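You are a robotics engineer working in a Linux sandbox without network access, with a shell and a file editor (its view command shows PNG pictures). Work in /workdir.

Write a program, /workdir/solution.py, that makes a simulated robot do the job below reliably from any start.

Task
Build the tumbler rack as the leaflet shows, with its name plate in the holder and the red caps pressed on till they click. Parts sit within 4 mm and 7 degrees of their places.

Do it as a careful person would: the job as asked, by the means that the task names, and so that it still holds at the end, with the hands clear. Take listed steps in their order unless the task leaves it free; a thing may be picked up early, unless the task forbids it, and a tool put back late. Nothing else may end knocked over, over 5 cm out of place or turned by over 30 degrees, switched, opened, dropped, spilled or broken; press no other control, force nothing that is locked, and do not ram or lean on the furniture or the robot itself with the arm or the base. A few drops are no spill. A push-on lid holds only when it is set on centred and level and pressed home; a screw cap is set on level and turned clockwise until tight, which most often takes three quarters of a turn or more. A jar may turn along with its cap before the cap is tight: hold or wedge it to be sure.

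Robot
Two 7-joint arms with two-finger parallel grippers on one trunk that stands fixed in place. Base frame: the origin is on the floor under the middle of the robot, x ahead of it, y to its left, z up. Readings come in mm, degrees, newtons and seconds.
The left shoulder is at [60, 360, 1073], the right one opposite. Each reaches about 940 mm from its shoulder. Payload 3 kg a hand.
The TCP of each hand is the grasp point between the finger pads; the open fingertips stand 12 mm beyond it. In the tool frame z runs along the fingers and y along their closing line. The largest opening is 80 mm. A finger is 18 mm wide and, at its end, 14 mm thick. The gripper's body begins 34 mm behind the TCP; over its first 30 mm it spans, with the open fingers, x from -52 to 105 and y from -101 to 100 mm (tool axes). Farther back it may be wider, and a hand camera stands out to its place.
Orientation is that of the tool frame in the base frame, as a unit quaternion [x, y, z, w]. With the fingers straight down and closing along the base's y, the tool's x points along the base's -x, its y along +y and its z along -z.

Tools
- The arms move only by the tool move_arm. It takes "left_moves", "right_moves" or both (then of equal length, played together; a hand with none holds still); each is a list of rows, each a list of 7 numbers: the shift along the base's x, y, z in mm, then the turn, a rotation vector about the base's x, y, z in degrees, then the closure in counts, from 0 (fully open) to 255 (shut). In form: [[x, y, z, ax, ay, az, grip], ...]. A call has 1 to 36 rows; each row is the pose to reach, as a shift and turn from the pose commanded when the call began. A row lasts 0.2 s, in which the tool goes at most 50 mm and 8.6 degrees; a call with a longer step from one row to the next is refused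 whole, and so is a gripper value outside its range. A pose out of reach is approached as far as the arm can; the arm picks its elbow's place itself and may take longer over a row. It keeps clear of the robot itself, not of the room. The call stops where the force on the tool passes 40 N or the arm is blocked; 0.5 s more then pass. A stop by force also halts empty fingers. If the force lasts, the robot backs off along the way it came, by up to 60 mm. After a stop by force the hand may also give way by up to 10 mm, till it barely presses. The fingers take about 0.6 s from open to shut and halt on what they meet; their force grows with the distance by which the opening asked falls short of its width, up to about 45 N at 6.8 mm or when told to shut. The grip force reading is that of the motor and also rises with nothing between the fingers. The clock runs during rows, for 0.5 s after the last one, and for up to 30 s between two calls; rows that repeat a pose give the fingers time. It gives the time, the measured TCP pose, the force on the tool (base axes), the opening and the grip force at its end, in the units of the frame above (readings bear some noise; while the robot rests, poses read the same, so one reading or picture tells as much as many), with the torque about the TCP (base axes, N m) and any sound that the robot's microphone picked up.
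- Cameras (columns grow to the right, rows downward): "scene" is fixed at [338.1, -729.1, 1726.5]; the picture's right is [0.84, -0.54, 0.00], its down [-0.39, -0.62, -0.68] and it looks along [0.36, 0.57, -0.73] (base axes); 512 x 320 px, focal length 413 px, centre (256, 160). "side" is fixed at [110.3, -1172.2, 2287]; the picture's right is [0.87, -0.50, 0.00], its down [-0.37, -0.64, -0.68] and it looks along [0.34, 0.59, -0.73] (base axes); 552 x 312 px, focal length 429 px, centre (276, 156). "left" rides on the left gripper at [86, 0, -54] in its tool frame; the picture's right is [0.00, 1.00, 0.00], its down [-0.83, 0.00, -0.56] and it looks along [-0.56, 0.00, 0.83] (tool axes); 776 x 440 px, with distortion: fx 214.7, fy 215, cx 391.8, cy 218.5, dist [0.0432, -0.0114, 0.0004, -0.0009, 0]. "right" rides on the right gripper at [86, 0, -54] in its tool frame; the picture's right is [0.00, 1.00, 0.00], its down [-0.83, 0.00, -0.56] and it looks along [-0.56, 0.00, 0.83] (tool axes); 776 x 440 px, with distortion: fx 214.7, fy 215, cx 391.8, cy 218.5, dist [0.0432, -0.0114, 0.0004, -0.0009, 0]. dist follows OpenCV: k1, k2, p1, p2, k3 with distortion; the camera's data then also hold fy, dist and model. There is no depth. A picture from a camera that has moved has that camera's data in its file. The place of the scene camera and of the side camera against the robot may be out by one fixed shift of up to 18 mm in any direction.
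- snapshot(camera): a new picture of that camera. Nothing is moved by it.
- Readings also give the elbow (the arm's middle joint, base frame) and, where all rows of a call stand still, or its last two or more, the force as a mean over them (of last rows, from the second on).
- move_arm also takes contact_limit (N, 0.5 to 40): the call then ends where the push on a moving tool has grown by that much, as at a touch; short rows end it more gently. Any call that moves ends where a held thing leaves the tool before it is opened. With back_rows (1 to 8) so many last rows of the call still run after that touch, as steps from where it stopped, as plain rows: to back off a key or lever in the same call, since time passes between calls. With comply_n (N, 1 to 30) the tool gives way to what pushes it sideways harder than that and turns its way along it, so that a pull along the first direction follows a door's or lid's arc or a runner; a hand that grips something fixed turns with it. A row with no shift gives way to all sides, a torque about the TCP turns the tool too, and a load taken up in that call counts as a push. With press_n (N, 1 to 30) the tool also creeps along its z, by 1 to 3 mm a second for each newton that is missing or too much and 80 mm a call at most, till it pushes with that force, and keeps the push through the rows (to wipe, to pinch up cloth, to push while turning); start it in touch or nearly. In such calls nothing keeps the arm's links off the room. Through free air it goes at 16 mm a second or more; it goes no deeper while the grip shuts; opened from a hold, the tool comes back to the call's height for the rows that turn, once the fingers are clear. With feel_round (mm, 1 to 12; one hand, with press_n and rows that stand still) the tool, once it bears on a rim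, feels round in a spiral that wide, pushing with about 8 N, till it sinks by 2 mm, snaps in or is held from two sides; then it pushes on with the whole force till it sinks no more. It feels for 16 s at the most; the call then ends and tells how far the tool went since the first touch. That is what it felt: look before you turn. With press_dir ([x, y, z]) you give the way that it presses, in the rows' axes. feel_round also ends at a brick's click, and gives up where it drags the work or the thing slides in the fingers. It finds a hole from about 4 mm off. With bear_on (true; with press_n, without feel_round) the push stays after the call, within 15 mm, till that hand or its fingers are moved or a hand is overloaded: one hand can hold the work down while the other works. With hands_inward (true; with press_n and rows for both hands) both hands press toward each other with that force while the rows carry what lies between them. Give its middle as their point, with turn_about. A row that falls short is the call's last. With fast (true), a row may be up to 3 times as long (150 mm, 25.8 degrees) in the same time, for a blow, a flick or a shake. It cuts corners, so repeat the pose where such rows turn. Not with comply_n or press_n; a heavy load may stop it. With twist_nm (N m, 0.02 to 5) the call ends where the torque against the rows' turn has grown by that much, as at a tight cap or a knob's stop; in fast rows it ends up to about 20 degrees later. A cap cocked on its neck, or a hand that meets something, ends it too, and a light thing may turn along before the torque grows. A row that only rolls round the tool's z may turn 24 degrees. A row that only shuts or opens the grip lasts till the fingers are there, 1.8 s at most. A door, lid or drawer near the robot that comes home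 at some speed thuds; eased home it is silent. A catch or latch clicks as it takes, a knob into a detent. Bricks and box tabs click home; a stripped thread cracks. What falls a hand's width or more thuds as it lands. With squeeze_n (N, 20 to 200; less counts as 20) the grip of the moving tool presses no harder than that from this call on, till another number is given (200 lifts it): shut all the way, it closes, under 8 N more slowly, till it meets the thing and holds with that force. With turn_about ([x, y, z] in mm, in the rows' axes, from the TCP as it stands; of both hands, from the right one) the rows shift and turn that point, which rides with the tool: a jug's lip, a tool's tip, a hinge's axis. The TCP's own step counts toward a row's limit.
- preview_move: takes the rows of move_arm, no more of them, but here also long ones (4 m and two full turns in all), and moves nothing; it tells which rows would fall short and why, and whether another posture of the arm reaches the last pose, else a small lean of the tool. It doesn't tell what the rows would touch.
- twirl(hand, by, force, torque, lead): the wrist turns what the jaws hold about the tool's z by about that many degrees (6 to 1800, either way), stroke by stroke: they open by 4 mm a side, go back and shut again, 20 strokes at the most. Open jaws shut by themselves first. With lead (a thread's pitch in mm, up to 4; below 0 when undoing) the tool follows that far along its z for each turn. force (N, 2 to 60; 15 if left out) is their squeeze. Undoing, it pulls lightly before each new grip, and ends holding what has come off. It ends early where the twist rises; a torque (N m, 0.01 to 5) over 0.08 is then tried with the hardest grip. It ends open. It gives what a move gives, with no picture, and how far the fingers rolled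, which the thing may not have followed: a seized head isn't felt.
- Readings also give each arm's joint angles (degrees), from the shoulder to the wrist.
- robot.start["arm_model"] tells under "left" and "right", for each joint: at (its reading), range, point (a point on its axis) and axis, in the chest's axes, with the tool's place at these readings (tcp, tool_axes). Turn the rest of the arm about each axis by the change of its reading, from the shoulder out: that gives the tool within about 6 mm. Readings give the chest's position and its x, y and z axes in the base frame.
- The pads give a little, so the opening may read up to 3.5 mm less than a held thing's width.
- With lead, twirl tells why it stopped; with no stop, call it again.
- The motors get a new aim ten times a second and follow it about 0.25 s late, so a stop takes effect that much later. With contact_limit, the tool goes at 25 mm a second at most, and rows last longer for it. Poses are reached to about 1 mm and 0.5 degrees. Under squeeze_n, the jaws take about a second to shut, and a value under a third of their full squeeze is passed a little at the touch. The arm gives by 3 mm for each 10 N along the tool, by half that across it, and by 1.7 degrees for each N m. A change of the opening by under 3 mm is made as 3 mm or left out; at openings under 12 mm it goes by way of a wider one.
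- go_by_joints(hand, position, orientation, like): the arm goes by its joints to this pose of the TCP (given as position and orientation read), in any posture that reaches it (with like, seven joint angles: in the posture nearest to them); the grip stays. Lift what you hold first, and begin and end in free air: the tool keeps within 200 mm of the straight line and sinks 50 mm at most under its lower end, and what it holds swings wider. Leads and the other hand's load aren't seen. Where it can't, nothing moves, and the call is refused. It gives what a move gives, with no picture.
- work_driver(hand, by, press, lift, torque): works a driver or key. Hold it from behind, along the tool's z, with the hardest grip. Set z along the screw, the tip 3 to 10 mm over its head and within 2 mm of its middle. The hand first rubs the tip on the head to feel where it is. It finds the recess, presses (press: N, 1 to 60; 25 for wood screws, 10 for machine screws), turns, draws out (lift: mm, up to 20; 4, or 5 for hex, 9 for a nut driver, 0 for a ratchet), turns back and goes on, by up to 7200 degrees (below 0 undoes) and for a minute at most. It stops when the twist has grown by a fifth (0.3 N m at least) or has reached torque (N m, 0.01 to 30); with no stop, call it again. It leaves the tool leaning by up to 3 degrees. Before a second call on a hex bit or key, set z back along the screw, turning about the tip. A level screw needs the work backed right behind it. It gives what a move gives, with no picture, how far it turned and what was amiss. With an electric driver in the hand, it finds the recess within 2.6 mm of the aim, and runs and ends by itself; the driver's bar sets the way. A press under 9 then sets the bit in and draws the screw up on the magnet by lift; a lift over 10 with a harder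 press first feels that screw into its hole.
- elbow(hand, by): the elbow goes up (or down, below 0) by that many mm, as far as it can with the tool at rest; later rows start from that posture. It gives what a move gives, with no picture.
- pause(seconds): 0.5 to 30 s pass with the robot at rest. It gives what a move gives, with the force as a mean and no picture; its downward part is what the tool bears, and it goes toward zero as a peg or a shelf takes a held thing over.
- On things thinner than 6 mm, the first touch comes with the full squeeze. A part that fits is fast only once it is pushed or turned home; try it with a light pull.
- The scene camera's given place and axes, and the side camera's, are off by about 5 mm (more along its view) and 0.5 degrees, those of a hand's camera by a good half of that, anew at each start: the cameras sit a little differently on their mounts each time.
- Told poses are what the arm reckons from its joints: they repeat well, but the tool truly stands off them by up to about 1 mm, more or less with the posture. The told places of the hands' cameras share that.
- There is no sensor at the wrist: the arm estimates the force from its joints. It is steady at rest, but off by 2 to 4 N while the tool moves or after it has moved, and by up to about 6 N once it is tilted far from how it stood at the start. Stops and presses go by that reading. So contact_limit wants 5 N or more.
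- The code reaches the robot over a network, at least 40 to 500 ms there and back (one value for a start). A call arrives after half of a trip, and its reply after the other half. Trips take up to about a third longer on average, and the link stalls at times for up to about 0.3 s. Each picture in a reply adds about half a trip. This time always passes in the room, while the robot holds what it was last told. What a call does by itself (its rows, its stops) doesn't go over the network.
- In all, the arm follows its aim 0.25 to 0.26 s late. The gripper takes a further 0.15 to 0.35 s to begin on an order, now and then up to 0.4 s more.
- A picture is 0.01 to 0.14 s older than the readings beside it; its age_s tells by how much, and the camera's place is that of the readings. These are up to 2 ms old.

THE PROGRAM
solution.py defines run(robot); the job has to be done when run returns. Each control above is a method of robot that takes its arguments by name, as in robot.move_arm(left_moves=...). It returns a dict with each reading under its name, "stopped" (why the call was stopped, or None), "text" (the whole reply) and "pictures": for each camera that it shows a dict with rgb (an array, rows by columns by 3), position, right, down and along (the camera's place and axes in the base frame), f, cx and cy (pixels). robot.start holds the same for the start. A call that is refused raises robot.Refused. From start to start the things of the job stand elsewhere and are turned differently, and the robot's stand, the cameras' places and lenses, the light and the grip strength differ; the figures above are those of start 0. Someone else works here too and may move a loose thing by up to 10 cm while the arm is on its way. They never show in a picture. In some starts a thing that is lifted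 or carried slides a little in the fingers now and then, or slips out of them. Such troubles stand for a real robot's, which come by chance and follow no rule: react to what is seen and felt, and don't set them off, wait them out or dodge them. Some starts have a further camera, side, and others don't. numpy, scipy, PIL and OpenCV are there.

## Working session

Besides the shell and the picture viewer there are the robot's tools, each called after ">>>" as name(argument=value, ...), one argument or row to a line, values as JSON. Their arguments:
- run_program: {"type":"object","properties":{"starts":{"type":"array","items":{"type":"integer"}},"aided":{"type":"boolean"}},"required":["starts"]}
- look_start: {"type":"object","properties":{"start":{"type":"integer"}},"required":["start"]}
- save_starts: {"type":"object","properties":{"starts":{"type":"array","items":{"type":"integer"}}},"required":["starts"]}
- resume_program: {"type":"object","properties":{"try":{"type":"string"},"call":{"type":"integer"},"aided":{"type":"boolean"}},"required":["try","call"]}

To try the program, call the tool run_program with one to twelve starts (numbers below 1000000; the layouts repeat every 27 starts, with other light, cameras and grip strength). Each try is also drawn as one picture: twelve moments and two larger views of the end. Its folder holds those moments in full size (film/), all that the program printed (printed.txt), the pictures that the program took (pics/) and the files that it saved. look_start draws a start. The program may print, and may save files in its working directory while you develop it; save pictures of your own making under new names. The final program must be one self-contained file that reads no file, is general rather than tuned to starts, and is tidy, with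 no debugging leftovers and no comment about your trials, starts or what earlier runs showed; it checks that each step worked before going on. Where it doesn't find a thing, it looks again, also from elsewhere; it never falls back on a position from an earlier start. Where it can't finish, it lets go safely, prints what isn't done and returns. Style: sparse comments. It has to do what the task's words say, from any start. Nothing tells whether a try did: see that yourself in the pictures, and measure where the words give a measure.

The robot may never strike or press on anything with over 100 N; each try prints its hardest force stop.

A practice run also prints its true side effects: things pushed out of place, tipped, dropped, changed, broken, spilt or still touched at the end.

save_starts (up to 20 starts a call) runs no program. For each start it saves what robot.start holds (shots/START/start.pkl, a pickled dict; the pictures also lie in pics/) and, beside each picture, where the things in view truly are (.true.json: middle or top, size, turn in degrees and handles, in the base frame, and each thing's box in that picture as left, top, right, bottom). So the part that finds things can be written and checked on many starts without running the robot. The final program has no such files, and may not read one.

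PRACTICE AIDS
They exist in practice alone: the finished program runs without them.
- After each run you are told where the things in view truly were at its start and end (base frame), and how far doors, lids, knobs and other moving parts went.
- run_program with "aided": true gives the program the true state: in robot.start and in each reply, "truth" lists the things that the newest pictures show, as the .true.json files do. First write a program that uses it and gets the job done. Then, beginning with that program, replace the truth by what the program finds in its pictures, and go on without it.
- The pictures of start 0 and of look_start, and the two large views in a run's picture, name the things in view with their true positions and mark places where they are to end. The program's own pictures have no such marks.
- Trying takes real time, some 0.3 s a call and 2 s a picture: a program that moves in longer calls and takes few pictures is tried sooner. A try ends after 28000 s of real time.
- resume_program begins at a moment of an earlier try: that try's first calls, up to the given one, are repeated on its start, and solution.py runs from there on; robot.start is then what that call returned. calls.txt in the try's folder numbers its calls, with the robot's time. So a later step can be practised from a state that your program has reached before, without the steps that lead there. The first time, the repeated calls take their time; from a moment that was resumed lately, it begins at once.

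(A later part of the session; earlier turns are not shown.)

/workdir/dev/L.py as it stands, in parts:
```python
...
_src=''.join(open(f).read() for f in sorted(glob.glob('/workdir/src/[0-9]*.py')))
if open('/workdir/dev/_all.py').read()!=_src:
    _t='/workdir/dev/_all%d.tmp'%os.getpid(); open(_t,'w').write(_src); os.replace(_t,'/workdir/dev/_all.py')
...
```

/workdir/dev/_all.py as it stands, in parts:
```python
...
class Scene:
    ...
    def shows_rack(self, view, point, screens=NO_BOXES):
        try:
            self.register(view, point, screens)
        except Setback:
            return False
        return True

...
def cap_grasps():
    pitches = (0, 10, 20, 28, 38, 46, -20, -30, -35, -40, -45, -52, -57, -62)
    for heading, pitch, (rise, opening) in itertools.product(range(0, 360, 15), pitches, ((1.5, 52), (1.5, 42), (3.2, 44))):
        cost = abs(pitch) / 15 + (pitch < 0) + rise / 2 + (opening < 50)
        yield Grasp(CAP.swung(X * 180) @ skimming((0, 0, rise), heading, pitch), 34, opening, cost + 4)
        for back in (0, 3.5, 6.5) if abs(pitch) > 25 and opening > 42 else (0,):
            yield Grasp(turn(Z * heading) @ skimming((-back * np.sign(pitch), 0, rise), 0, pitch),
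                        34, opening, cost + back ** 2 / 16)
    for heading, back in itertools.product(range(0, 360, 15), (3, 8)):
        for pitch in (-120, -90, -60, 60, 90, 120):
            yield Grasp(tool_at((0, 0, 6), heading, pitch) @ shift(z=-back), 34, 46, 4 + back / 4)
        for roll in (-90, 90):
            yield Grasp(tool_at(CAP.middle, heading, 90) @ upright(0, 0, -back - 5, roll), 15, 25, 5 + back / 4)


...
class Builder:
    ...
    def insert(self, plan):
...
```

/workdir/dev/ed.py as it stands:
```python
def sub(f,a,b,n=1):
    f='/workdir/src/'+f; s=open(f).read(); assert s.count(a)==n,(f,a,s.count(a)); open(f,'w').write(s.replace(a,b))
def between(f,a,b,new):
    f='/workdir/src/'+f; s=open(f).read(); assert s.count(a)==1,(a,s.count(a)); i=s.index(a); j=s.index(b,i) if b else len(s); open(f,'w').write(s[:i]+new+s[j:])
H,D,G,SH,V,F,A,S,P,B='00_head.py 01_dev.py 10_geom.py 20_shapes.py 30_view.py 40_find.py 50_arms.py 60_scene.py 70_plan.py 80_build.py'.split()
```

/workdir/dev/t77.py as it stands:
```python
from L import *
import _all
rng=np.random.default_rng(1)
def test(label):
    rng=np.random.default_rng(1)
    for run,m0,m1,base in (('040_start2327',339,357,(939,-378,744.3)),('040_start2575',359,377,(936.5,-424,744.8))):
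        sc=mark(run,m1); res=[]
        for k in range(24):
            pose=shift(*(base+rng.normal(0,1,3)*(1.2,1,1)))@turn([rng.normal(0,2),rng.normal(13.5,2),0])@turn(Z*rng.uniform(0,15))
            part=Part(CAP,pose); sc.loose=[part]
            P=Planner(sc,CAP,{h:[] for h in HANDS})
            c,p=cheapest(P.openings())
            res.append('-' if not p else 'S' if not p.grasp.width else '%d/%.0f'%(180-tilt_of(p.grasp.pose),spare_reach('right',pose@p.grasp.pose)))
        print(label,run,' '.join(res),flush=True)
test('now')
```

```bash
cd /workdir/dev && python3 - <<'E'
import sys; sys.path.insert(0,'/workdir/dev')
from ed import *
sub(P,"-45, -52, -57, -62)","-45, -48, -52, -57, -62)")
E
time python3 t77.py
```

```text
now 040_start2327 52/7 46/4 48/6 52/5 46/6 52/5 48/5 46/4 46/7 48/6 44/6 48/6 52/6 46/5 46/5 48/6 46/5 52/5 46/5 52/8 48/3 46/6 46/6 52/8
now 040_start2575 48/5 44/7 48/5 52/8 S 48/10 S 48/6 S - 52/6 48/5 48/7 48/7 52/6 48/6 48/7 48/6 48/3 52/5 48/4 57/8 48/6 48/5
real	1m5.274s
user	1m5.406s
sys	0m0.052s
```

```bash
cd /workdir && grep -n "SETBACK" runs/040_start2103/log.txt | head; n=$(grep -n "SETBACK" runs/040_start2103/log.txt | head -1 | cut -d: -f1); sed -n "$((n-28)),$((n+14))p" runs/040_start2103/log.txt | cut -c1-290
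```

```text
147:SETBACK an arm was stopped 
280:SETBACK no way is found to bring the next corner post to its place 
332:SETBACK no way is found to bring the next corner post to its place 
384:SETBACK no way is found to bring the next corner post to its place 
435:SETBACK no way is found to bring the next corner post to its place 
487:SETBACK no way is found to bring the next corner post to its place 
540:SETBACK no way is found to bring the next corner post to its place 
      #71 t129 r 11 [ 822.8 -111.8  867.4] [  1. -20.   2.] err [ 0.  -0.  -0.   0.1 -0.2  0.2] F [-0.7 -0.7 -0.3] M  gap 27.90 q [ 35  54 -22  77  18  33   9]  
      #72 t130 r 1 [ 822.8 -111.8  857.4] [  1. -20.   2.] err [ 0.1 -0.  -0.5  0.1 -0.3  0.2] F [ 1.  -0.8  1. ] M [-0.02, 0.18, 0.2] gap 27.90 q [ 35  55 -21  76  18  32   9] {'contact_limit': 9} 
      view #73 right
  register right 0.86 0.62 214 [-0.6 -0.1 -0.2  0.1  0.   0.1]
  register again right 0.86 0.62 214 [-0.   0.  -0.2  0.1  0.   0. ]
  still 0.69 slid 0.70
  held 0.69 [68.7] 80 [-0.3 -0.1 -0.7  0.4  0.4 -0.2] [0.7 0.3 0.3 0.2 0.7 0.7] [0. 0. 0.]
      #75 t132 r 2 [ 822.2 -111.9  849.3] [  1. -21.   2.] err [ 0.1 -0.7  0.1 -0.2  0.5 -0.3] F [1.  0.1 0.7] M  gap 27.90 q [ 34  56 -21  76  18  32   9]  
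      #76 t134 r 2 [ 822.2 -111.9  823.3] [  1. -21.   2.] err [ 0.4  0.4  3.6  0.  -0.2 -0.1] F [-1.1 -1.   6.8] M [-0.1, 0.18, 0.12] gap 27.90 q [ 34  58 -20  76  19  30   9] {'contact_limit': 10} 
  lowered [ 0.6  0.5  0.6  0.  -0.2 -0.1]
      #77 t135 r 1 [ 822.6 -111.5  826.9] [  1. -21.   2.] err [-0.1  0.  -0.1  0.  -0.  -0. ] F [-0.5 -0.2  2.2] M  gap 40.80 q [ 34  58 -20  76  19  30   9]  
      #78 t137 r 4 [ 822.5 -112.1  891.8] [  1. -21.   2.] err [-0.   0.4 -4.  -0.   0.   0. ] F [-0.5 -1.1 -0.1] M  gap 40.80 q [ 35  52 -22  78  17  34  10]  
      view #79 right
  register again right 0.85 0.62 263 [-0.2 -0.1 -0.1  0.1 -0.   0.2]
  seated 0.74 free 0.74 [ 0.4  0.4 -0.2  0.  -0.1 -0.6]
  inspect corner post 0.74 120 1.00 [ 0.2  0.4 -0.1 -0.  -0.  -0.4]
MARK 79 351 s real
PLAN corner post right 206.47 from [ 923.6 -384.   747.4] yaw -99.9 tilt 0.1 to [578.  115.5 746. ] yaw -87.9 tilt 0.0 seat grasp [ 0.  0. 82.] (28, 40) [ -5. -30.   0. -10.] [  1. -30.   0.   2.] 26.31 165.89
      #82 t141 r 11 [ 923.4 -384.   884.4] [ -5. -30. -10.] err [-0.8 -0.1  1.  -0.   0.2  0.3] F [ 0.2 -0.7  1.9] M  gap 40.80 q [ 11  62 -20  61  20  29   1]  
      view #83 right
  confirm corner post 0.74 130 1.00 [ 1.3 -0.5  0.4 -0.   0.1 -0.1]
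      #84 t142 r 1 [ 924.8 -384.4  876.8] [ -5. -30. -10.] err [-0.4  0.5  1.6  0.1 -0.1 -0.2] F [-1.6 -1.6  0.6] M  gap 40.80 q [ 11  64 -20  60  20  29   2]  
      #85 t144 r 2 [ 924.8 -384.4  829.8] [ -5. -30. -10.] err [ 0.3 -0.4 -1.  -0.  -0.1  0.3] F [-0.1 -0.2  1.1] M [-0.07, 0.08, 0.02] gap 40.80 q [ 10  70 -18  56  20  27   2] {'contact_limit': 8} 
      #86 t146 r 1 [ 924.9 -384.5  829.5] [ -5. -30. -10.] err [ 0.1 -0.2 -1.4 -0.  -0.1  0.2] F [-0.1  0.   1.3] M  gap 27.50 q [ 10  70 -18  56  20  27   2]  
      #87 t147 r 3 [ 924.9 -384.6  857.1] [ -5. -30. -10.] err [ 0.4 -0.5 -1.   0.   0.1  0.2] F [-0.2 -0.7 -1.2] M  gap 27.50 q [ 11  67 -21  58  23  28   0]  
 plan corner post right 0.68 from [ 924.9 -385.1  775.8] yaw -99.6 tilt 0.1 to [578.  115.5 746. ] yaw -87.9 tilt 0.0 seat grasp [ 0.   0.2 80.3] (28, 80.0) [ -5. -30.   0. -10.] [  1. -30.   0.   2.] 27.75 165.61
      #89 t153 r 26 [578.2 115.6 866.3] [  1. -30.   2.] err [-0.2 -0.4 -0.8  0.1  0.1 -0.2] F [ 0.8 -1.7  0.4] M  gap 27.20 q [ 85  47 -43 107  18  17  39]  
      #90 t154 r 1 [578.2 115.6 856.3] [  1. -30.   2.] err [ 0.2 -0.1  9.   0.1  0.1 -0.2] F [ 0.3 -1.2  1.7] M [-0.03, 0.0, 0.04] gap 27.20 q [ 85  47 -43 107  18  17  39] {'contact_limit': 9} stopped in row 1 (right hand): the force on the tool changed by as much as was asked; the comma
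SETBACK an arm was stopped 
      #91 t155 r 2 [578.4 115.5 900.3] [  1. -30.   2.] err [-0.4  0.  -0.3  0.   0.  -0. ] F [-0.6 -0.3 -0.1] M  gap 0.00 q [ 87  43 -45 108  16  20  39]  stopped in row 2 (right hand): the held thing left the tool; the commanded pose is now the measured one
      #92 t156 r 1 [578.  115.5 900. ] [  1. -30.   2.] err [0.2 0.1 0.1 0.  0.  0. ] F [-0.7 -0.3 -0.1] M  gap 12.90 q [ 87  43 -45 108  16  20  39]  heard: thud
      #93 t158 r 4 [578.2 115.5 965.1] [  1. -30.   2.] err [-0.3 -0.3 -0.2  0.   0.  -0. ] F [-0.7 -1.3 -0.4] M  gap 12.90 q [ 91  37 -51 108  13  26  40]  
MARK 93 390 s real
      #94 t162 r 17 [ 540. -430. 1010.] [ 0. -0. -0.] err [ 0.2 -0.3 -0.1  0.2  0.1  0.1] F [0.  0.8 0. ] M  gap 12.90 q [ 72 -28 -76 134 -33  58  16]  
  unwound right [-1.9, -6.2, -6.4, 135.3, -0.6, 51.0, -8.1]
      #96 t167 l 8 [600. 180. 997.] [ -0.  -0. -20.] err [ 0.2  0.5 -0.5  0.   0.1 -0. ] F [-0.6 -0.8 -1. ] M  gap 79.90 q [ 17   8   2 119   0  52  -1]  
      view #97 left
      #98 t169 l 6 [590.  20. 997.] [-0. -0. -0.] err [-0.6  0.1 -0.2 -0.   0.   0.2] F [ 0.8 -0.6  1.4] M  gap 79.90 q [ 28  18   6 106  -2  56  34]  
      view #99 left
      #100 t173 l 14 [ 540.  430. 1010.] [ 0. -0.  0.] err [0.4 0.4 0.2 0.1 0.2 0.1] F [ 0.2 -1.6  0.1] M  gap 79.90 q [  5  -6 -13 135  -2  51  -7]  
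      #101 t176 r 12 [590. -20. 997.] [ 0. -0.  0.] err [-0.4 -0.5 -0.1  0.1  0.2 -0.1] F [-0.2 -0.4  0.2] M  gap 79.90 q [ 20  18  13 106  -5  56  36]  
      view #102 right
  register left 0.83 0.62 1011 [-1.3  0.1  0.4 -0.   0.1 -0.1]
```

```bash
cd /workdir && cat dev/t74.py; for r in runs/03[5-9]* runs/040*; do echo "$r $(grep -c . $r/printed.txt) $(grep Setback $r/printed.txt | sort | uniq -c | sed 's/Setback: //; s/  */ /g' | tr '\n' ';' | cut -c1-250)"; done
```

```text
import glob,re,collections,sys
import numpy as np
np.set_printoptions(suppress=True,precision=0,linewidth=200)
def arr(s): return np.array(s.split(),float)
n=0;seen=set()
for f in sorted(glob.glob('/workdir/runs/0[234]*/log.txt')):
    L=open(f).read().split('\n'); run=f.split('/')[3]
    if run<'025': continue
    n+=1
    for i,l in enumerate(L):
        m=re.match(r'(PLAN| plan) (\w+ \w+) (\w+)',l)
        if m: plan=l
        if l.startswith('PLAN'): first=l
        m=re.match(r'SETBACK the (.*) slipped out',l)
        if m and sys.argv[1] in m[1]:
            j=max(k for k in range(i) if L[k].startswith('      #'))
            a=re.findall(r'\[(.*?)\]',L[j]); at=arr(a[0])+arr(a[2])[:3]
            p=re.findall(r'\[(.*?)\]',plan); q=re.findall(r'\[(.*?)\]',first)
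            found=next((x for x in L[i:] if x.startswith('  found '+m[1])),'')
            done='built' in open(f.replace('log.txt','printed.txt')).read()
            print(run,'from',arr(q[0]),'to',arr(p[1]),'at',at,'found',re.sub(' +',' ',found)[16:70],done)
print(n)
runs/035_start223 8  6 an arm was stopped.;
runs/035_start251 1 
runs/035_start449 2  1 the corner post slipped out.;
runs/035_start477 1 
runs/035_start508 9  6 no way is found to bring the next corner post to its place.; 1 the corner post slipped out.;
runs/035_start537 2  1 the rack floor is no longer where it was.;
runs/035_start565 4  1 the lower divider slipped out.; 2 the post cap is no longer where it was.;
runs/035_start593 1 
runs/035_start595 5  1 an arm was stopped.; 1 the post cap is no longer where it was.; 1 the rack floor is no longer where it was.; 1 the rack wall slipped out.;
runs/035_start626 1 
runs/035_start654 3  1 the corner post slipped out.; 1 the lower divider slipped out.;
runs/035_start685 2  1 the rack wall is no longer where it was.;
runs/036_start1022 1 
runs/036_start702 2  1 no way is found to bring the next lower divider to its place.;
runs/036_start731 1 
runs/036_start760 1 
runs/036_start789 7  1 no way is found to bring the next corner post to its place.; 1 no way is found to bring the next post cap to its place.; 2 the lower divider slipped out.; 1 the post cap is no longer where it was.; 1 the right arm fell short.;
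runs/036_start818 2  1 the fingers did not get round the corner post.;
runs/036_start847 1 
runs/036_start876 4  2 the fingers did not get round the post cap.; 1 the post cap is no longer where it was.;
runs/036_start905 1 
runs/036_start934 3  1 the post cap is no longer where it was.; 1 the rack is not seen.;
runs/036_start963 1 
runs/036_start992 2  1 no way is found to bring the next post cap to its place.;
runs/037_start789 1 
runs/038_start1031 3  1 an arm was stopped.; 1 the lower divider slipped out.;
runs/038_start1043 2  1 the rack wall slipped out.;
runs/038_start1051 2  1 the post cap slipped out.;
runs/038_start1063 3  1 the rack is not seen.; 1 the upper divider slipped out.;
runs/038_start1080 1 
runs/038_start1092 1 
runs/038_start1110 1 
runs/038_start1126 2  1 the rack wall slipped out.;
runs/038_start1142 5  1 the corner post slipped out.; 1 the post cap is no longer where it was.; 1 the post cap slipped out.; 1 the rack wall slipped out.;
runs/038_start1154 1 
runs/038_start1175 1 
runs/038_start1184 1 
runs/039_start1216 1 
runs/039_start1244 4  1 no way is found to bring the next corner post to its place.; 1 the corner post has half slipped out.; 1 the post cap slipped out.;
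runs/039_start1273 3  1 no way is found to bring the next post cap to its place.; 1 the lower divider slipped out.;
runs/039_start1302 1 
runs/039_start1330 1 
runs/039_start1359 1 
runs/039_start1388 1 
runs/039_start1390 1 
runs/039_start1419 3  1 the lower divider slipped out.; 1 the post cap is no longer where it was.;
runs/039_start1447 9  6 no way is found to bring the next lower divider to its place.; 1 the lower divider slipped out.;
runs/039_start1476 2  1 the lower divider slipped out.;
runs/039_start1506 3  1 the lower divider slipped out.; 1 the upper divider slipped out.;
runs/040_start2020 1 
runs/040_start2103 9  1 an arm was stopped.; 6 no way is found to bring the next corner post to its place.;
runs/040_start2186 1 
runs/040_start2257 1 
runs/040_start2327 2  1 no way is found to bring the next post cap to its place.;
runs/040_start2411 1 
runs/040_start2505 1 
runs/040_start2575 2  1 no way is found to bring the next post cap to its place.;
runs/040_start2648 1 
runs/040_start2742 1 
runs/040_start2827 2  1 the rack floor is no longer where it was.;
runs/040_start2912 1 
```

```bash
cd /workdir && rm -rf /tmp/src_v13 && cp -r src /tmp/src_v13 && cat final.py && python3 final.py && python3 -m py_compile solution.py && wc -l solution.py && grep -n "DEV\|LOG\|pickle\|open(\|truth\|print(" solution.py; grep -n "#" solution.py | cut -c1-170
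```

```text
import glob,re,ast,collections
src=''.join(open(f).read() for f in sorted(glob.glob('/workdir/src/[0-9]*.py')))
src='\n'.join(l for l in src.split('\n') if not l.rstrip().endswith('# DEV')).rstrip()+'\n'
open('/workdir/solution.py','w').write(src)
tree=ast.parse(src)
assert not re.search(r'\bLOG\b|pickle|\bopen\(|DEV|\bos\.|traceback',src)
loads=collections.Counter()
for n in ast.walk(tree):
    if isinstance(n,ast.Name) and isinstance(n.ctx,ast.Load): loads[n.id]+=1
    if isinstance(n,ast.Attribute) and isinstance(n.ctx,ast.Load): loads['.'+n.attr]+=1
for n in tree.body:
    names=[]
    if isinstance(n,(ast.FunctionDef,ast.ClassDef)): names=[n.name]
    if isinstance(n,ast.Assign): names=[x.id for t in n.targets for x in ast.walk(t) if isinstance(x,ast.Name)]
    if isinstance(n,(ast.Import,ast.ImportFrom)): names=[a.asname or a.name for a in n.names]
    for m in names:
        if not loads[m] and m!='run': print('unused global',m)
    if isinstance(n,ast.ClassDef):
        for m in n.body:
            if isinstance(m,ast.FunctionDef) and not m.name.startswith('__') and not loads['.'+m.name]: print('unused method',n.name,m.name)
for n in ast.walk(tree):
    if isinstance(n,ast.Attribute) and isinstance(n.ctx,ast.Store) and not loads['.'+n.attr]: print('unused attr',n.attr,n.lineno)
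    if isinstance(n,(ast.FunctionDef,ast.Lambda)):
        used={x.id for x in ast.walk(n) if isinstance(x,ast.Name) and isinstance(x.ctx,ast.Load)}
        st={x.id for x in ast.walk(n) if isinstance(x,ast.Name) and isinstance(x.ctx,ast.Store)}|{a.arg for a in n.args.args}
        for m in st-used-{'_'}: print('unused local',getattr(n,'name','lambda'),m,n.lineno)
L=src.split('\n'); print(len(L),'lines; longest',max(map(len,L)),'; over 125:',sum(len(l)>125 for l in L))
2235 lines; longest 124 ; over 125: 0
2234 solution.py
2199:                print(f"Setback: {setback}.")
2224:        print("Not fitted: " + ", ".join(f"{n} x {name}" for name, n in undone.items()) if undone else "The rack is built.")
2232:        print(f"Giving up: {setback}.")
30:# ---------------------------------------------------------------- geometry
188:# ---------------------------------------------------------------- the parts
189:# Each part has its origin in the middle of its underside. An edge sample is a row of
190:# point, tangent, the normals of its two faces, and 1 where the first face is the brighter.
323:# ---------------------------------------------------------------- pictures
326:           "yellow": (47, 14, 0.5, 1), "blue": (220, 25, 0.3, 1)}  # hue, its spread, least and most saturation
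485:# ---------------------------------------------------------------- finding things
839:# ---------------------------------------------------------------- arms
844:GIVE = 0.66  # mm for each newton of a press
923:        self.sunk = dict.fromkeys(HANDS, 0.0)  # how far a press has left the robot's aim below the tool
1012:# ---------------------------------------------------------------- what is where
1058:# What stands on the mats, in a mat's frame, and the furniture, from the table's front right corner.
1075:        self.panel_lost = False  # it might be standing on top of the rack
1076:        self.rack_missed = 0  # in how many pictures in a row
1358:# ---------------------------------------------------------------- planning
1360:Grasp = collections.namedtuple("Grasp", "pose width opening cost")  # pose: the tool in the part's frame
1372:             (58, 4, 16, 3), (58, 11, 10, 4), (30, 4, 16, 4), (34, 11, 10, 5))  # height, set back, play, cost
1373:    skews = ((0, 28, 0), (45, 39.6, 3), (25, 37.2, 6), (65, 37.2, 6))  # heading, width, cost
1400:    depths = [(0, 0.6 - shape.high[1], 2), (0, -7, 1), (0, -13, 0)]  # skew, depth of the fingertips, cost
1715:            domed = self.shape is CAP  # fingertips slide off unless they bear behind its top
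1728:        comb = self.scene.mats["left"]  # a drag across its teeth takes the mat along
1755:# ---------------------------------------------------------------- the job
1761:TRIES = 4  # with one hold on a part
1762:PATIENCE = 5  # with one kind of setback
1773:        self.held = {}  # the part in a hand, posed in the tool's frame
1774:        self.grip_gap = {}  # the fingers' gap when they took it
1775:        self.shunned = {hand: [] for hand in HANDS}  # tool poses that did not work
1779:    # Getting about
1832:    # Looking round
1900:    # Handling the parts
```

>>> run_program(
  starts=[3024,3052,3080,3108,3136,3164,3192,3220,3248,3276,3304,3332],
)

```text
start 3024: the program ran to its end; ended at 785 s after 512 calls; force stops 0; side effects: none; picture: runs/041_start3024/film.png
truly, at the start (base frame, mm): rack floor middle [771.0, 39.0, 752.0], turned -89.0 degrees; corner post middle [865.0, -192.0, 803.0], turned -90.0 degrees; corner post middle [939.0, -353.0, 793.0], turned 128.0 degrees; corner post middle [811.0, -307.0, 801.0], turned 106.0 degrees; corner post middle [874.0, -445.0, 791.0], turned 1.0 degrees; rack wall middle [791.0, 449.0, 788.0], turned -4.0 degrees; rack wall middle [789.0, 418.0, 788.0], turned -4.0 degrees; rack wall middle [787.0, 387.0, 788.0], turned -4.0 degrees; rack wall middle [785.0, 356.0, 788.0], turned -4.0 degrees; lower divider middle [783.0, 325.0, 787.0], turned -4.0 degrees; upper divider middle [779.0, 263.0, 787.0], turned -4.0 degrees; lower divider middle [781.0, 294.0, 787.0], turned -4.0 degrees; upper divider middle [777.0, 232.0, 787.0], turned -4.0 degrees; name plate middle [685.0, -285.0, 773.0], turned -90.0 degrees; post cap middle [775.0, -192.0, 755.0], turned -90.0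 degrees; post cap middle [775.0, -254.0, 755.0], turned -90.0 degrees
truly, at the end (base frame, mm): rack floor middle [697.0, 4.0, 752.0], turned -89.0 degrees; corner post middle [824.0, -112.0, 800.0], turned -89.0 degrees; corner post middle [585.0, 121.0, 800.0], turned 1.0 degrees; corner post middle [821.0, 125.0, 800.0], turned 91.0 degrees; corner post middle [589.0, -116.0, 800.0], turned 1.0 degrees; rack wall middle [823.0, 6.0, 804.0], turned -89.0 degrees; rack wall middle [586.0, 2.0, 804.0], turned -89.0 degrees; rack wall middle [703.0, 123.0, 804.0], turned 1.0 degrees; rack wall middle [707.0, -114.0, 804.0], turned 1.0 degrees; lower divider middle [665.0, 3.0, 803.0], turned -89.0 degrees; upper divider middle [704.0, -35.0, 803.0], turned 1.0 degrees; lower divider middle [744.0, 5.0, 803.0], turned -89.0 degrees; upper divider middle [704.0, 44.0, 803.0], turned 1.0 degrees; name plate middle [562.0, 3.0, 771.0], turned -89.0 degrees; post cap middle [585.0, 121.0, 852.0], turned -81.0 degrees; post cap middle [824.0, -112.0, 852.0], turned -84.0 degrees
Setback: the corner post slipped out.
Setback: the lower divider is not in its place.
Setback: the lower divider is not in its place.
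Setback: the post cap is no longer where it was.
The rack is built.

start 3052: the program ran to its end; ended at 693 s after 382 calls; force stops 0; side effects: none; picture: runs/041_start3052/film.png
truly, at the start (base frame, mm): rack floor middle [777.0, 3.0, 752.0], turned -91.0 degrees; corner post middle [813.0, -328.0, 801.0], turned 75.0 degrees; corner post middle [791.0, -441.0, 793.0], turned -58.0 degrees; corner post middle [904.0, -313.0, 801.0], turned -91.0 degrees; corner post middle [810.0, -247.0, 801.0], turned -83.0 degrees; rack wall middle [775.0, 444.0, 788.0], turned 0.0 degrees; rack wall middle [775.0, 413.0, 788.0], turned 0.0 degrees; rack wall middle [775.0, 382.0, 788.0], turned 0.0 degrees; rack wall middle [775.0, 351.0, 788.0], turned 0.0 degrees; lower divider middle [775.0, 320.0, 787.0], turned 0.0 degrees; upper divider middle [775.0, 258.0, 787.0], turned 0.0 degrees; lower divider middle [775.0, 289.0, 787.0], turned 0.0 degrees; upper divider middle [775.0, 227.0, 787.0], turned 0.0 degrees; name plate middle [685.0, -285.0, 773.0], turned -90.0 degrees; post cap middle [829.0, -185.0, 755.0], turned -62.0 degrees; post cap middle [920.0, -391.0, 755.0], turned -43.0 degrees
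truly, at the end (base frame, mm): rack floor middle [690.0, 2.0, 752.0], turned -88.0 degrees; corner post middle [819.0, -112.0, 800.0], turned 93.0 degrees; corner post middle [575.0, 116.0, 800.0], turned -89.0 degrees; corner post middle [584.0, -120.0, 800.0], turned -88.0 degrees; corner post middle [811.0, 124.0, 800.0], turned -88.0 degrees; rack wall middle [579.0, -2.0, 804.0], turned -88.0 degrees; rack wall middle [693.0, 120.0, 804.0], turned 2.0 degrees; rack wall middle [815.0, 6.0, 804.0], turned -88.0 degrees; rack wall middle [701.0, -117.0, 804.0], turned 2.0 degrees; lower divider middle [658.0, 0.0, 803.0], turned -88.0 degrees; upper divider middle [698.0, -38.0, 803.0], turned 2.0 degrees; lower divider middle [736.0, 3.0, 803.0], turned -88.0 degrees; upper divider middle [696.0, 41.0, 803.0], turned 2.0 degrees; name plate middle [556.0, -3.0, 771.0], turned -88.0 degrees; post cap middle [819.0, -112.0, 852.0], turned -74.0 degrees; post cap middle [584.0, -120.0, 852.0], turned -43.0 degrees
The rack is built.

start 3080: the program ran to its end; ended at 875 s after 491 calls; force stops 0; side effects: none; picture: runs/041_start3080/film.png
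truly, at the start (base frame, mm): rack floor middle [776.0, 39.0, 752.0], turned -92.0 degrees; corner post middle [865.0, -192.0, 803.0], turned -90.0 degrees; corner post middle [943.0, -341.0, 793.0], turned 19.0 degrees; corner post middle [936.0, -420.0, 793.0], turned -22.0 degrees; corner post middle [790.0, -445.0, 793.0], turned -80.0 degrees; rack wall middle [793.0, 451.0, 788.0], turned -5.0 degrees; rack wall middle [790.0, 420.0, 788.0], turned -5.0 degrees; rack wall middle [787.0, 389.0, 788.0], turned -5.0 degrees; rack wall middle [785.0, 358.0, 788.0], turned -5.0 degrees; lower divider middle [782.0, 327.0, 787.0], turned -5.0 degrees; upper divider middle [777.0, 265.0, 787.0], turned -5.0 degrees; lower divider middle [779.0, 296.0, 787.0], turned -5.0 degrees; upper divider middle [774.0, 234.0, 787.0], turned -5.0 degrees; name plate middle [685.0, -285.0, 773.0], turned -90.0 degrees; post cap middle [762.0, -194.0, 755.0], turned 39.0 degrees; post cap middle [830.0, -289.0, 755.0], turned 33.0 degrees
truly, at the end (base frame, mm): rack floor middle [697.0, 7.0, 752.0], turned -89.0 degrees; corner post middle [589.0, -113.0, 800.0], turned 2.0 degrees; corner post middle [825.0, -108.0, 800.0], turned 91.0 degrees; corner post middle [584.0, 123.0, 800.0], turned 1.0 degrees; corner post middle [820.0, 128.0, 800.0], turned -89.0 degrees; rack wall middle [587.0, 5.0, 804.0], turned -89.0 degrees; rack wall middle [703.0, 126.0, 804.0], turned 1.0 degrees; rack wall middle [708.0, -111.0, 804.0], turned 1.0 degrees; rack wall middle [823.0, 10.0, 804.0], turned -89.0 degrees; lower divider middle [744.0, 8.0, 803.0], turned -89.0 degrees; upper divider middle [706.0, -32.0, 803.0], turned 1.0 degrees; lower divider middle [666.0, 7.0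, 803.0], turned -89.0 degrees; upper divider middle [704.0, 47.0, 803.0], turned 1.0 degrees; name plate middle [563.0, 5.0, 771.0], turned -89.0 degrees; post cap middle [825.0, -108.0, 852.0], turned 18.0 degrees; post cap middle [584.0, 123.0, 852.0], turned 45.0 degrees
Setback: the rack is not seen.
Setback: no way is found to bring the next corner post to its place.
Setback: no way is found to bring the next rack wall to its place.
Setback: no way is found to bring the next upper divider to its place.
The rack is built.

start 3108: the program ran to its end; ended at 687 s after 430 calls; force stops 0; side effects: none; picture: runs/041_start3108/film.png
truly, at the start (base frame, mm): rack floor middle [775.0, 25.0, 752.0], turned -90.0 degrees; corner post middle [865.0, -192.0, 803.0], turned -90.0 degrees; corner post middle [943.0, -305.0, 793.0], turned -52.0 degrees; corner post middle [770.0, -314.0, 801.0], turned -63.0 degrees; corner post middle [920.0, -398.0, 801.0], turned 148.0 degrees; rack wall middle [768.0, 451.0, 788.0], turned 0.0 degrees; rack wall middle [768.0, 420.0, 788.0], turned 0.0 degrees; rack wall middle [768.0, 389.0, 788.0], turned 0.0 degrees; rack wall middle [768.0, 358.0, 788.0], turned 0.0 degrees; lower divider middle [768.0, 327.0, 787.0], turned 0.0 degrees; upper divider middle [768.0, 265.0, 787.0], turned 0.0 degrees; lower divider middle [768.0, 296.0, 787.0], turned 0.0 degrees; upper divider middle [768.0, 234.0, 787.0], turned 0.0 degrees; name plate middle [685.0, -285.0, 773.0], turned -90.0 degrees; post cap middle [804.0, -194.0, 755.0], turned -4.0 degrees; post cap middle [824.0, -265.0, 755.0], turned -98.0 degrees
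truly, at the end (base frame, mm): rack floor middle [692.0, 2.0, 752.0], turned -90.0 degrees; corner post middle [816.0, 121.0, 800.0], turned -90.0 degrees; corner post middle [582.0, -117.0, 800.0], turned 1.0 degrees; corner post middle [818.0, -115.0, 800.0], turned -88.0 degrees; corner post middle [580.0, 119.0, 800.0], turned -179.0 degrees; rack wall middle [699.0, 121.0, 804.0], turned 0.0 degrees; rack wall middle [582.0, 2.0, 804.0], turned -89.0 degrees; rack wall middle [817.0, 3.0, 804.0], turned -90.0 degrees; rack wall middle [701.0, -116.0, 804.0], turned 0.0 degrees; lower divider middle [660.0, 1.0, 803.0], turned -90.0 degrees; upper divider middle [699.0, -38.0, 803.0], turned 0.0 degrees; lower divider middle [739.0, 2.0, 803.0], turned -90.0 degrees; upper divider middle [699.0, 41.0, 803.0], turned 0.0 degrees; name plate middle [557.0, 1.0, 771.0], turned -89.0 degrees; post cap middle [580.0, 119.0, 852.0], turned -8.0 degrees; post cap middle [816.0, 121.0, 852.0], turned -86.0 degrees
Setback: the upper divider slipped out.
Setback: the post cap slipped out.
The rack is built.

start 3136: the program ran to its end; ended at 658 s after 392 calls; force stops 0; side effects: none; picture: runs/041_start3136/film.png
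truly, at the start (base frame, mm): rack floor middle [774.0, 77.0, 752.0], turned -87.0 degrees; corner post middle [842.0, -173.0, 801.0], turned -155.0 degrees; corner post middle [882.0, -391.0, 793.0], turned 93.0 degrees; corner post middle [785.0, -171.0, 801.0], turned -25.0 degrees; corner post middle [842.0, -331.0, 801.0], turned -3.0 degrees; rack wall middle [775.0, 493.0, 788.0], turned 0.0 degrees; rack wall middle [775.0, 462.0, 788.0], turned 0.0 degrees; rack wall middle [775.0, 431.0, 788.0], turned 0.0 degrees; rack wall middle [775.0, 400.0, 788.0], turned 0.0 degrees; lower divider middle [775.0, 369.0, 787.0], turned 0.0 degrees; upper divider middle [775.0, 307.0, 787.0], turned 0.0 degrees; lower divider middle [775.0, 338.0, 787.0], turned 0.0 degrees; upper divider middle [775.0, 276.0, 787.0], turned 0.0 degrees; name plate middle [700.0, -226.0, 773.0], turned -90.0 degrees; post cap middle [819.0, -112.0, 755.0], turned -59.0 degrees; post cap middle [928.0, -298.0, 755.0], turned 167.0 degrees
truly, at the end (base frame, mm): rack floor middle [691.0, 54.0, 752.0], turned -89.0 degrees; corner post middle [578.0, 170.0, 800.0], turned -178.0 degrees; corner post middle [582.0, -66.0, 800.0], turned 91.0 degrees; corner post middle [814.0, 174.0, 800.0], turned 2.0 degrees; corner post middle [818.0, -62.0, 800.0], turned 0.0 degrees; rack wall middle [817.0, 56.0, 804.0], turned -89.0 degrees; rack wall middle [580.0, 51.0, 804.0], turned -89.0 degrees; rack wall middle [696.0, 172.0, 804.0], turned 1.0 degrees; rack wall middle [701.0, -64.0, 804.0], turned 1.0 degrees; lower divider middle [738.0, 55.0, 803.0], turned -89.0 degrees; upper divider middle [698.0, 93.0, 803.0], turned 1.0 degrees; lower divider middle [659.0, 53.0, 803.0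], turned -89.0 degrees; upper divider middle [699.0, 15.0, 803.0], turned 1.0 degrees; name plate middle [556.0, 51.0, 771.0], turned -89.0 degrees; post cap middle [578.0, 170.0, 852.0], turned -54.0 degrees; post cap middle [582.0, -66.0, 852.0], turned -177.0 degrees
The rack is built.

start 3164: the program ran to its end; ended at 1320 s after 788 calls; force stops 0; side effects: none; picture: runs/041_start3164/film.png
truly, at the start (base frame, mm): rack floor middle [775.0, -25.0, 752.0], turned -90.0 degrees; corner post middle [826.0, -220.0, 801.0], turned -4.0 degrees; corner post middle [816.0, -479.0, 793.0], turned -59.0 degrees; corner post middle [955.0, -463.0, 793.0], turned 86.0 degrees; corner post middle [773.0, -426.0, 801.0], turned -92.0 degrees; rack wall middle [779.0, 402.0, 788.0], turned 1.0 degrees; rack wall middle [779.0, 371.0, 788.0], turned 1.0 degrees; rack wall middle [780.0, 340.0, 788.0], turned 1.0 degrees; rack wall middle [781.0, 309.0, 788.0], turned 1.0 degrees; lower divider middle [781.0, 278.0, 787.0], turned 1.0 degrees; upper divider middle [782.0, 216.0, 787.0], turned 1.0 degrees; lower divider middle [782.0, 247.0, 787.0], turned 1.0 degrees; upper divider middle [783.0, 185.0, 787.0], turned 1.0 degrees; name plate middle [685.0, -335.0, 773.0], turned -90.0 degrees; post cap middle [824.0, -281.0, 755.0], turned 85.0 degrees; post cap middle [774.0, -369.0, 755.0], turned 159.0 degrees
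truly, at the end (base frame, mm): rack floor middle [693.0, -8.0, 752.0], turned -90.0 degrees; corner post middle [818.0, -126.0, 800.0], turned 0.0 degrees; corner post middle [582.0, 110.0, 800.0], turned -90.0 degrees; corner post middle [582.0, -126.0, 800.0], turned 179.0 degrees; corner post middle [817.0, 109.0, 800.0], turned -90.0 degrees; rack wall middle [818.0, -9.0, 804.0], turned -90.0 degrees; rack wall middle [700.0, 110.0, 804.0], turned 0.0 degrees; rack wall middle [699.0, -126.0, 804.0], turned 0.0 degrees; rack wall middle [582.0, -9.0, 804.0], turned -90.0 degrees; lower divider middle [660.0, -8.0, 803.0], turned -90.0 degrees; upper divider middle [700.0, -48.0, 803.0], turned 0.0 degrees; lower divider middle [739.0, -8.0, 803.0], turned -90.0 degrees; upper divider middle [700.0, 30.0, 803.0], turned 0.0 degrees; name plate middle [557.0, -9.0, 771.0], turned -90.0 degrees; post cap middle [818.0, -126.0, 852.0], turned 95.0 degrees; post cap middle [817.0, 109.0, 852.0], turned -152.0 degrees
Setback: the lower divider is no longer where it was.
Setback: the lower divider slipped out.
Setback: the upper divider slipped out.
Setback: the upper divider slipped out.
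Setback: the upper divider slipped out.
Giving up: too many tries have failed.
Not fitted: 1 x post cap

start 3192: the program ran to its end; ended at 619 s after 373 calls; force stops 0; side effects: none; picture: runs/041_start3192/film.png
truly, at the start (base frame, mm): rack floor middle [775.0, -24.0, 752.0], turned -90.0 degrees; corner post middle [938.0, -360.0, 793.0], turned -175.0 degrees; corner post middle [762.0, -296.0, 801.0], turned 136.0 degrees; corner post middle [768.0, -380.0, 801.0], turned -115.0 degrees; corner post middle [947.0, -477.0, 793.0], turned 33.0 degrees; rack wall middle [775.0, 393.0, 788.0], turned 0.0 degrees; rack wall middle [775.0, 362.0, 788.0], turned 0.0 degrees; rack wall middle [775.0, 331.0, 788.0], turned 0.0 degrees; rack wall middle [775.0, 300.0, 788.0], turned 0.0 degrees; lower divider middle [775.0, 269.0, 787.0], turned 0.0 degrees; upper divider middle [775.0, 207.0, 787.0], turned 0.0 degrees; lower divider middle [775.0, 238.0, 787.0], turned 0.0 degrees; upper divider middle [775.0, 176.0, 787.0], turned 0.0 degrees; name plate middle [685.0, -335.0, 773.0], turned -90.0 degrees; post cap middle [796.0, -225.0, 755.0], turned -159.0 degrees; post cap middle [814.0, -454.0, 755.0], turned 50.0 degrees
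truly, at the end (base frame, mm): rack floor middle [691.0, -1.0, 752.0], turned -90.0 degrees; corner post middle [580.0, 117.0, 800.0], turned -90.0 degrees; corner post middle [817.0, -118.0, 800.0], turned 90.0 degrees; corner post middle [816.0, 118.0, 800.0], turned -179.0 degrees; corner post middle [581.0, -119.0, 800.0], turned 91.0 degrees; rack wall middle [580.0, -1.0, 804.0], turned -90.0 degrees; rack wall middle [699.0, 117.0, 804.0], turned 0.0 degrees; rack wall middle [698.0, -119.0, 804.0], turned 0.0 degrees; rack wall middle [817.0, 0.0, 804.0], turned -90.0 degrees; lower divider middle [738.0, -1.0, 803.0], turned -90.0 degrees; upper divider middle [699.0, -40.0, 803.0], turned 1.0 degrees; lower divider middle [659.0, -1.0, 803.0], turned -90.0 degrees; upper divider middle [699.0, 38.0, 803.0], turned 0.0 degrees; name plate middle [556.0, -1.0, 771.0], turned -90.0 degrees; post cap middle [817.0, -118.0, 852.0], turned -160.0 degrees; post cap middle [816.0, 118.0, 852.0], turned 82.0 degrees
The rack is built.

start 3220: the program ran to its end; ended at 703 s after 383 calls; force stops 0; side effects: none; picture: runs/041_start3220/film.png
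truly, at the start (base frame, mm): rack floor middle [775.0, 25.0, 752.0], turned -90.0 degrees; corner post middle [859.0, -189.0, 803.0], turned -89.0 degrees; corner post middle [960.0, -307.0, 793.0], turned 101.0 degrees; corner post middle [826.0, -356.0, 801.0], turned 104.0 degrees; corner post middle [905.0, -393.0, 801.0], turned 162.0 degrees; rack wall middle [777.0, 457.0, 788.0], turned -3.0 degrees; rack wall middle [775.0, 426.0, 788.0], turned -3.0 degrees; rack wall middle [774.0, 395.0, 788.0], turned -3.0 degrees; rack wall middle [772.0, 364.0, 788.0], turned -3.0 degrees; lower divider middle [771.0, 333.0, 787.0], turned -3.0 degrees; upper divider middle [768.0, 271.0, 787.0], turned -3.0 degrees; lower divider middle [769.0, 302.0, 787.0], turned -3.0 degrees; upper divider middle [766.0, 240.0, 787.0], turned -3.0 degrees; name plate middle [681.0, -285.0, 773.0], turned -89.0 degrees; post cap middle [803.0, -162.0, 755.0], turned 147.0 degrees; post cap middle [770.0, -252.0, 755.0], turned -89.0 degrees
truly, at the end (base frame, mm): rack floor middle [690.0, 9.0, 752.0], turned -87.0 degrees; corner post middle [821.0, -103.0, 800.0], turned -87.0 degrees; corner post middle [585.0, -115.0, 800.0], turned -177.0 degrees; corner post middle [809.0, 133.0, 800.0], turned 93.0 degrees; corner post middle [573.0, 121.0, 800.0], turned -177.0 degrees; rack wall middle [579.0, 3.0, 804.0], turned -87.0 degrees; rack wall middle [692.0, 128.0, 804.0], turned 3.0 degrees; rack wall middle [704.0, -108.0, 804.0], turned 3.0 degrees; rack wall middle [816.0, 16.0, 804.0], turned -87.0 degrees; lower divider middle [736.0, 11.0, 803.0], turned -87.0 degrees; upper divider middle [695.0, 48.0, 803.0], turned 3.0 degrees; lower divider middle [658.0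, 7.0, 803.0], turned -87.0 degrees; upper divider middle [699.0, -31.0, 803.0], turned 3.0 degrees; name plate middle [555.0, 2.0, 771.0], turned -87.0 degrees; post cap middle [585.0, -115.0, 852.0], turned 134.0 degrees; post cap middle [821.0, -103.0, 852.0], turned -93.0 degrees
Setback: the rack floor is no longer where it was.
The rack is built.

start 3248: the program ran to its end; ended at 576 s after 384 calls; force stops 0; side effects: none; picture: runs/041_start3248/film.png
truly, at the start (base frame, mm): rack floor middle [775.0, -41.0, 752.0], turned -86.0 degrees; corner post middle [865.0, -242.0, 803.0], turned -90.0 degrees; corner post middle [907.0, -494.0, 793.0], turned 97.0 degrees; corner post middle [820.0, -421.0, 801.0], turned -90.0 degrees; corner post middle [784.0, -482.0, 793.0], turned -115.0 degrees; rack wall middle [765.0, 409.0, 788.0], turned 0.0 degrees; rack wall middle [765.0, 378.0, 788.0], turned 0.0 degrees; rack wall middle [765.0, 347.0, 788.0], turned 0.0 degrees; rack wall middle [765.0, 316.0, 788.0], turned 0.0 degrees; lower divider middle [765.0, 285.0, 787.0], turned 0.0 degrees; upper divider middle [764.0, 223.0, 787.0], turned 0.0 degrees; lower divider middle [765.0, 254.0, 787.0], turned 0.0 degrees; upper divider middle [764.0, 192.0, 787.0], turned 0.0 degrees; name plate middle [685.0, -335.0, 773.0], turned -90.0 degrees; post cap middle [775.0, -242.0, 755.0], turned -90.0 degrees; post cap middle [775.0, -304.0, 755.0], turned -90.0 degrees
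truly, at the end (base frame, mm): rack floor middle [695.0, -3.0, 752.0], turned -92.0 degrees; corner post middle [823.0, 110.0, 800.0], turned -92.0 degrees; corner post middle [580.0, -118.0, 800.0], turned -90.0 degrees; corner post middle [816.0, -126.0, 800.0], turned -91.0 degrees; corner post middle [587.0, 118.0, 800.0], turned -92.0 degrees; rack wall middle [820.0, -7.0, 804.0], turned -92.0 degrees; rack wall middle [706.0, 114.0, 804.0], turned -2.0 degrees; rack wall middle [583.0, -1.0, 804.0], turned -92.0 degrees; rack wall middle [697.0, -122.0, 804.0], turned -2.0 degrees; lower divider middle [741.0, -5.0, 803.0], turned -92.0 degrees; upper divider middle [701.0, -43.0, 803.0], turned -2.0 degrees; lower divider middle [662.0, -3.0, 803.0], turned -92.0 degrees; upper divider middle [703.0, 35.0, 803.0], turned -2.0 degrees; name plate middle [560.0, 0.0, 771.0], turned -92.0 degrees; post cap middle [816.0, -126.0, 852.0], turned -88.0 degrees; post cap middle [823.0, 110.0, 852.0], turned -162.0 degrees
The rack is built.

start 3276: the program ran to its end; ended at 648 s after 381 calls; force stops 0; side effects: none; picture: runs/041_start3276/film.png
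truly, at the start (base frame, mm): rack floor middle [771.0, 14.0, 752.0], turned -94.0 degrees; corner post middle [872.0, -196.0, 803.0], turned -92.0 degrees; corner post middle [808.0, -354.0, 801.0], turned -104.0 degrees; corner post middle [918.0, -403.0, 801.0], turned 92.0 degrees; corner post middle [864.0, -382.0, 803.0], turned -92.0 degrees; rack wall middle [775.0, 457.0, 788.0], turned -3.0 degrees; rack wall middle [773.0, 426.0, 788.0], turned -3.0 degrees; rack wall middle [771.0, 395.0, 788.0], turned -3.0 degrees; rack wall middle [769.0, 364.0, 788.0], turned -3.0 degrees; lower divider middle [768.0, 333.0, 787.0], turned -3.0 degrees; upper divider middle [764.0, 271.0, 787.0], turned -3.0 degrees; lower divider middle [766.0, 302.0, 787.0], turned -3.0 degrees; upper divider middle [762.0, 240.0, 787.0], turned -3.0 degrees; name plate middle [688.0, -281.0, 773.0], turned -92.0 degrees; post cap middle [768.0, -231.0, 755.0], turned 157.0 degrees; post cap middle [908.0, -323.0, 755.0], turned 87.0 degrees
truly, at the end (base frame, mm): rack floor middle [692.0, 0.0, 752.0], turned -89.0 degrees; corner post middle [815.0, 121.0, 800.0], turned -89.0 degrees; corner post middle [819.0, -115.0, 800.0], turned -90.0 degrees; corner post middle [583.0, -120.0, 800.0], turned 91.0 degrees; corner post middle [578.0, 116.0, 800.0], turned -89.0 degrees; rack wall middle [697.0, 119.0, 804.0], turned 1.0 degrees; rack wall middle [580.0, -3.0, 804.0], turned -89.0 degrees; rack wall middle [701.0, -117.0, 804.0], turned 1.0 degrees; rack wall middle [817.0, 4.0, 804.0], turned -89.0 degrees; lower divider middle [660.0, 0.0, 803.0], turned -89.0 degrees; upper divider middle [698.0, 40.0, 803.0], turned 2.0 degrees; lower divider middle [738.0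, 2.0, 803.0], turned -89.0 degrees; upper divider middle [700.0, -39.0, 803.0], turned 1.0 degrees; name plate middle [557.0, -3.0, 771.0], turned -89.0 degrees; post cap middle [819.0, -115.0, 852.0], turned 151.0 degrees; post cap middle [583.0, -120.0, 852.0], turned 96.0 degrees
The rack is built.

start 3304: the program ran to its end; ended at 612 s after 376 calls; force stops 0; side effects: none; picture: runs/041_start3304/film.png
truly, at the start (base frame, mm): rack floor middle [771.0, -8.0, 752.0], turned -97.0 degrees; corner post middle [791.0, -264.0, 801.0], turned -74.0 degrees; corner post middle [788.0, -433.0, 801.0], turned 22.0 degrees; corner post middle [873.0, -480.0, 793.0], turned 17.0 degrees; corner post middle [865.0, -428.0, 803.0], turned -90.0 degrees; rack wall middle [775.0, 409.0, 788.0], turned -3.0 degrees; rack wall middle [774.0, 378.0, 788.0], turned -3.0 degrees; rack wall middle [772.0, 347.0, 788.0], turned -3.0 degrees; rack wall middle [771.0, 316.0, 788.0], turned -3.0 degrees; lower divider middle [769.0, 285.0, 787.0], turned -3.0 degrees; upper divider middle [767.0, 223.0, 787.0], turned -3.0 degrees; lower divider middle [768.0, 254.0, 787.0], turned -3.0 degrees; upper divider middle [765.0, 192.0, 787.0], turned -3.0 degrees; name plate middle [685.0, -335.0, 773.0], turned -90.0 degrees; post cap middle [765.0, -211.0, 755.0], turned -75.0 degrees; post cap middle [763.0, -316.0, 755.0], turned -69.0 degrees
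truly, at the end (base frame, mm): rack floor middle [692.0, 0.0, 752.0], turned -91.0 degrees; corner post middle [820.0, 116.0, 800.0], turned -91.0 degrees; corner post middle [814.0, -120.0, 800.0], turned -1.0 degrees; corner post middle [578.0, -115.0, 800.0], turned 89.0 degrees; corner post middle [583.0, 121.0, 800.0], turned -1.0 degrees; rack wall middle [580.0, 3.0, 804.0], turned -91.0 degrees; rack wall middle [702.0, 119.0, 804.0], turned -1.0 degrees; rack wall middle [817.0, -2.0, 804.0], turned -92.0 degrees; rack wall middle [696.0, -118.0, 804.0], turned -1.0 degrees; lower divider middle [738.0, -1.0, 803.0], turned -91.0 degrees; upper divider middle [698.0, -39.0, 803.0], turned -1.0 degrees; lower divider middle [659.0, 1.0, 803.0], turned -91.0 degrees; upper divider middle [699.0, 39.0, 803.0], turned -1.0 degrees; name plate middle [556.0, 4.0, 771.0], turned -91.0 degrees; post cap middle [814.0, -120.0, 852.0], turned -84.0 degrees; post cap middle [820.0, 116.0, 852.0], turned -5.0 degrees
The rack is built.

start 3332: the program ran to its end; ended at 641 s after 430 calls; force stops 1, the hardest at 40 N; side effects: none; picture: runs/041_start3332/film.png
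truly, at the start (base frame, mm): rack floor middle [776.0, 27.0, 752.0], turned 10.0 degrees; corner post middle [865.0, -192.0, 803.0], turned -90.0 degrees; corner post middle [942.0, -339.0, 793.0], turned -175.0 degrees; corner post middle [865.0, -316.0, 803.0], turned -90.0 degrees; corner post middle [865.0, -378.0, 803.0], turned -90.0 degrees; rack wall middle [778.0, 457.0, 788.0], turned -4.0 degrees; rack wall middle [776.0, 426.0, 788.0], turned -4.0 degrees; rack wall middle [774.0, 395.0, 788.0], turned -4.0 degrees; rack wall middle [772.0, 364.0, 788.0], turned -4.0 degrees; lower divider middle [770.0, 334.0, 787.0], turned -4.0 degrees; upper divider middle [766.0, 272.0, 787.0], turned -4.0 degrees; lower divider middle [768.0, 303.0, 787.0], turned -4.0 degrees; upper divider middle [764.0, 241.0, 787.0], turned -4.0 degrees; name plate middle [685.0, -285.0, 773.0], turned -90.0 degrees; post cap middle [794.0, -175.0, 755.0], turned -53.0 degrees; post cap middle [775.0, -254.0, 755.0], turned -90.0 degrees
truly, at the end (base frame, mm): rack floor middle [674.0, 1.0, 752.0], turned 3.0 degrees; corner post middle [785.0, 132.0, 800.0], turned -87.0 degrees; corner post middle [562.0, -115.0, 800.0], turned -87.0 degrees; corner post middle [550.0, 120.0, 800.0], turned -87.0 degrees; corner post middle [797.0, -104.0, 800.0], turned -87.0 degrees; rack wall middle [680.0, -109.0, 804.0], turned 3.0 degrees; rack wall middle [668.0, 126.0, 804.0], turned 3.0 degrees; rack wall middle [792.0, 14.0, 804.0], turned -87.0 degrees; rack wall middle [556.0, 2.0, 804.0], turned -87.0 degrees; lower divider middle [675.0, -31.0, 803.0], turned 3.0 degrees; upper divider middle [713.0, 11.0, 803.0], turned -87.0 degrees; lower divider middle [672.0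, 48.0, 803.0], turned 3.0 degrees; upper divider middle [635.0, 7.0, 803.0], turned -87.0 degrees; name plate middle [680.0, -134.0, 771.0], turned -177.0 degrees; post cap middle [550.0, 120.0, 852.0], turned -57.0 degrees; post cap middle [797.0, -104.0, 852.0], turned -82.0 degrees
Setback: the rack floor is no longer where it was.
Setback: the name plate slipped out.
Setback: the rack wall slipped out.
The rack is built.
```

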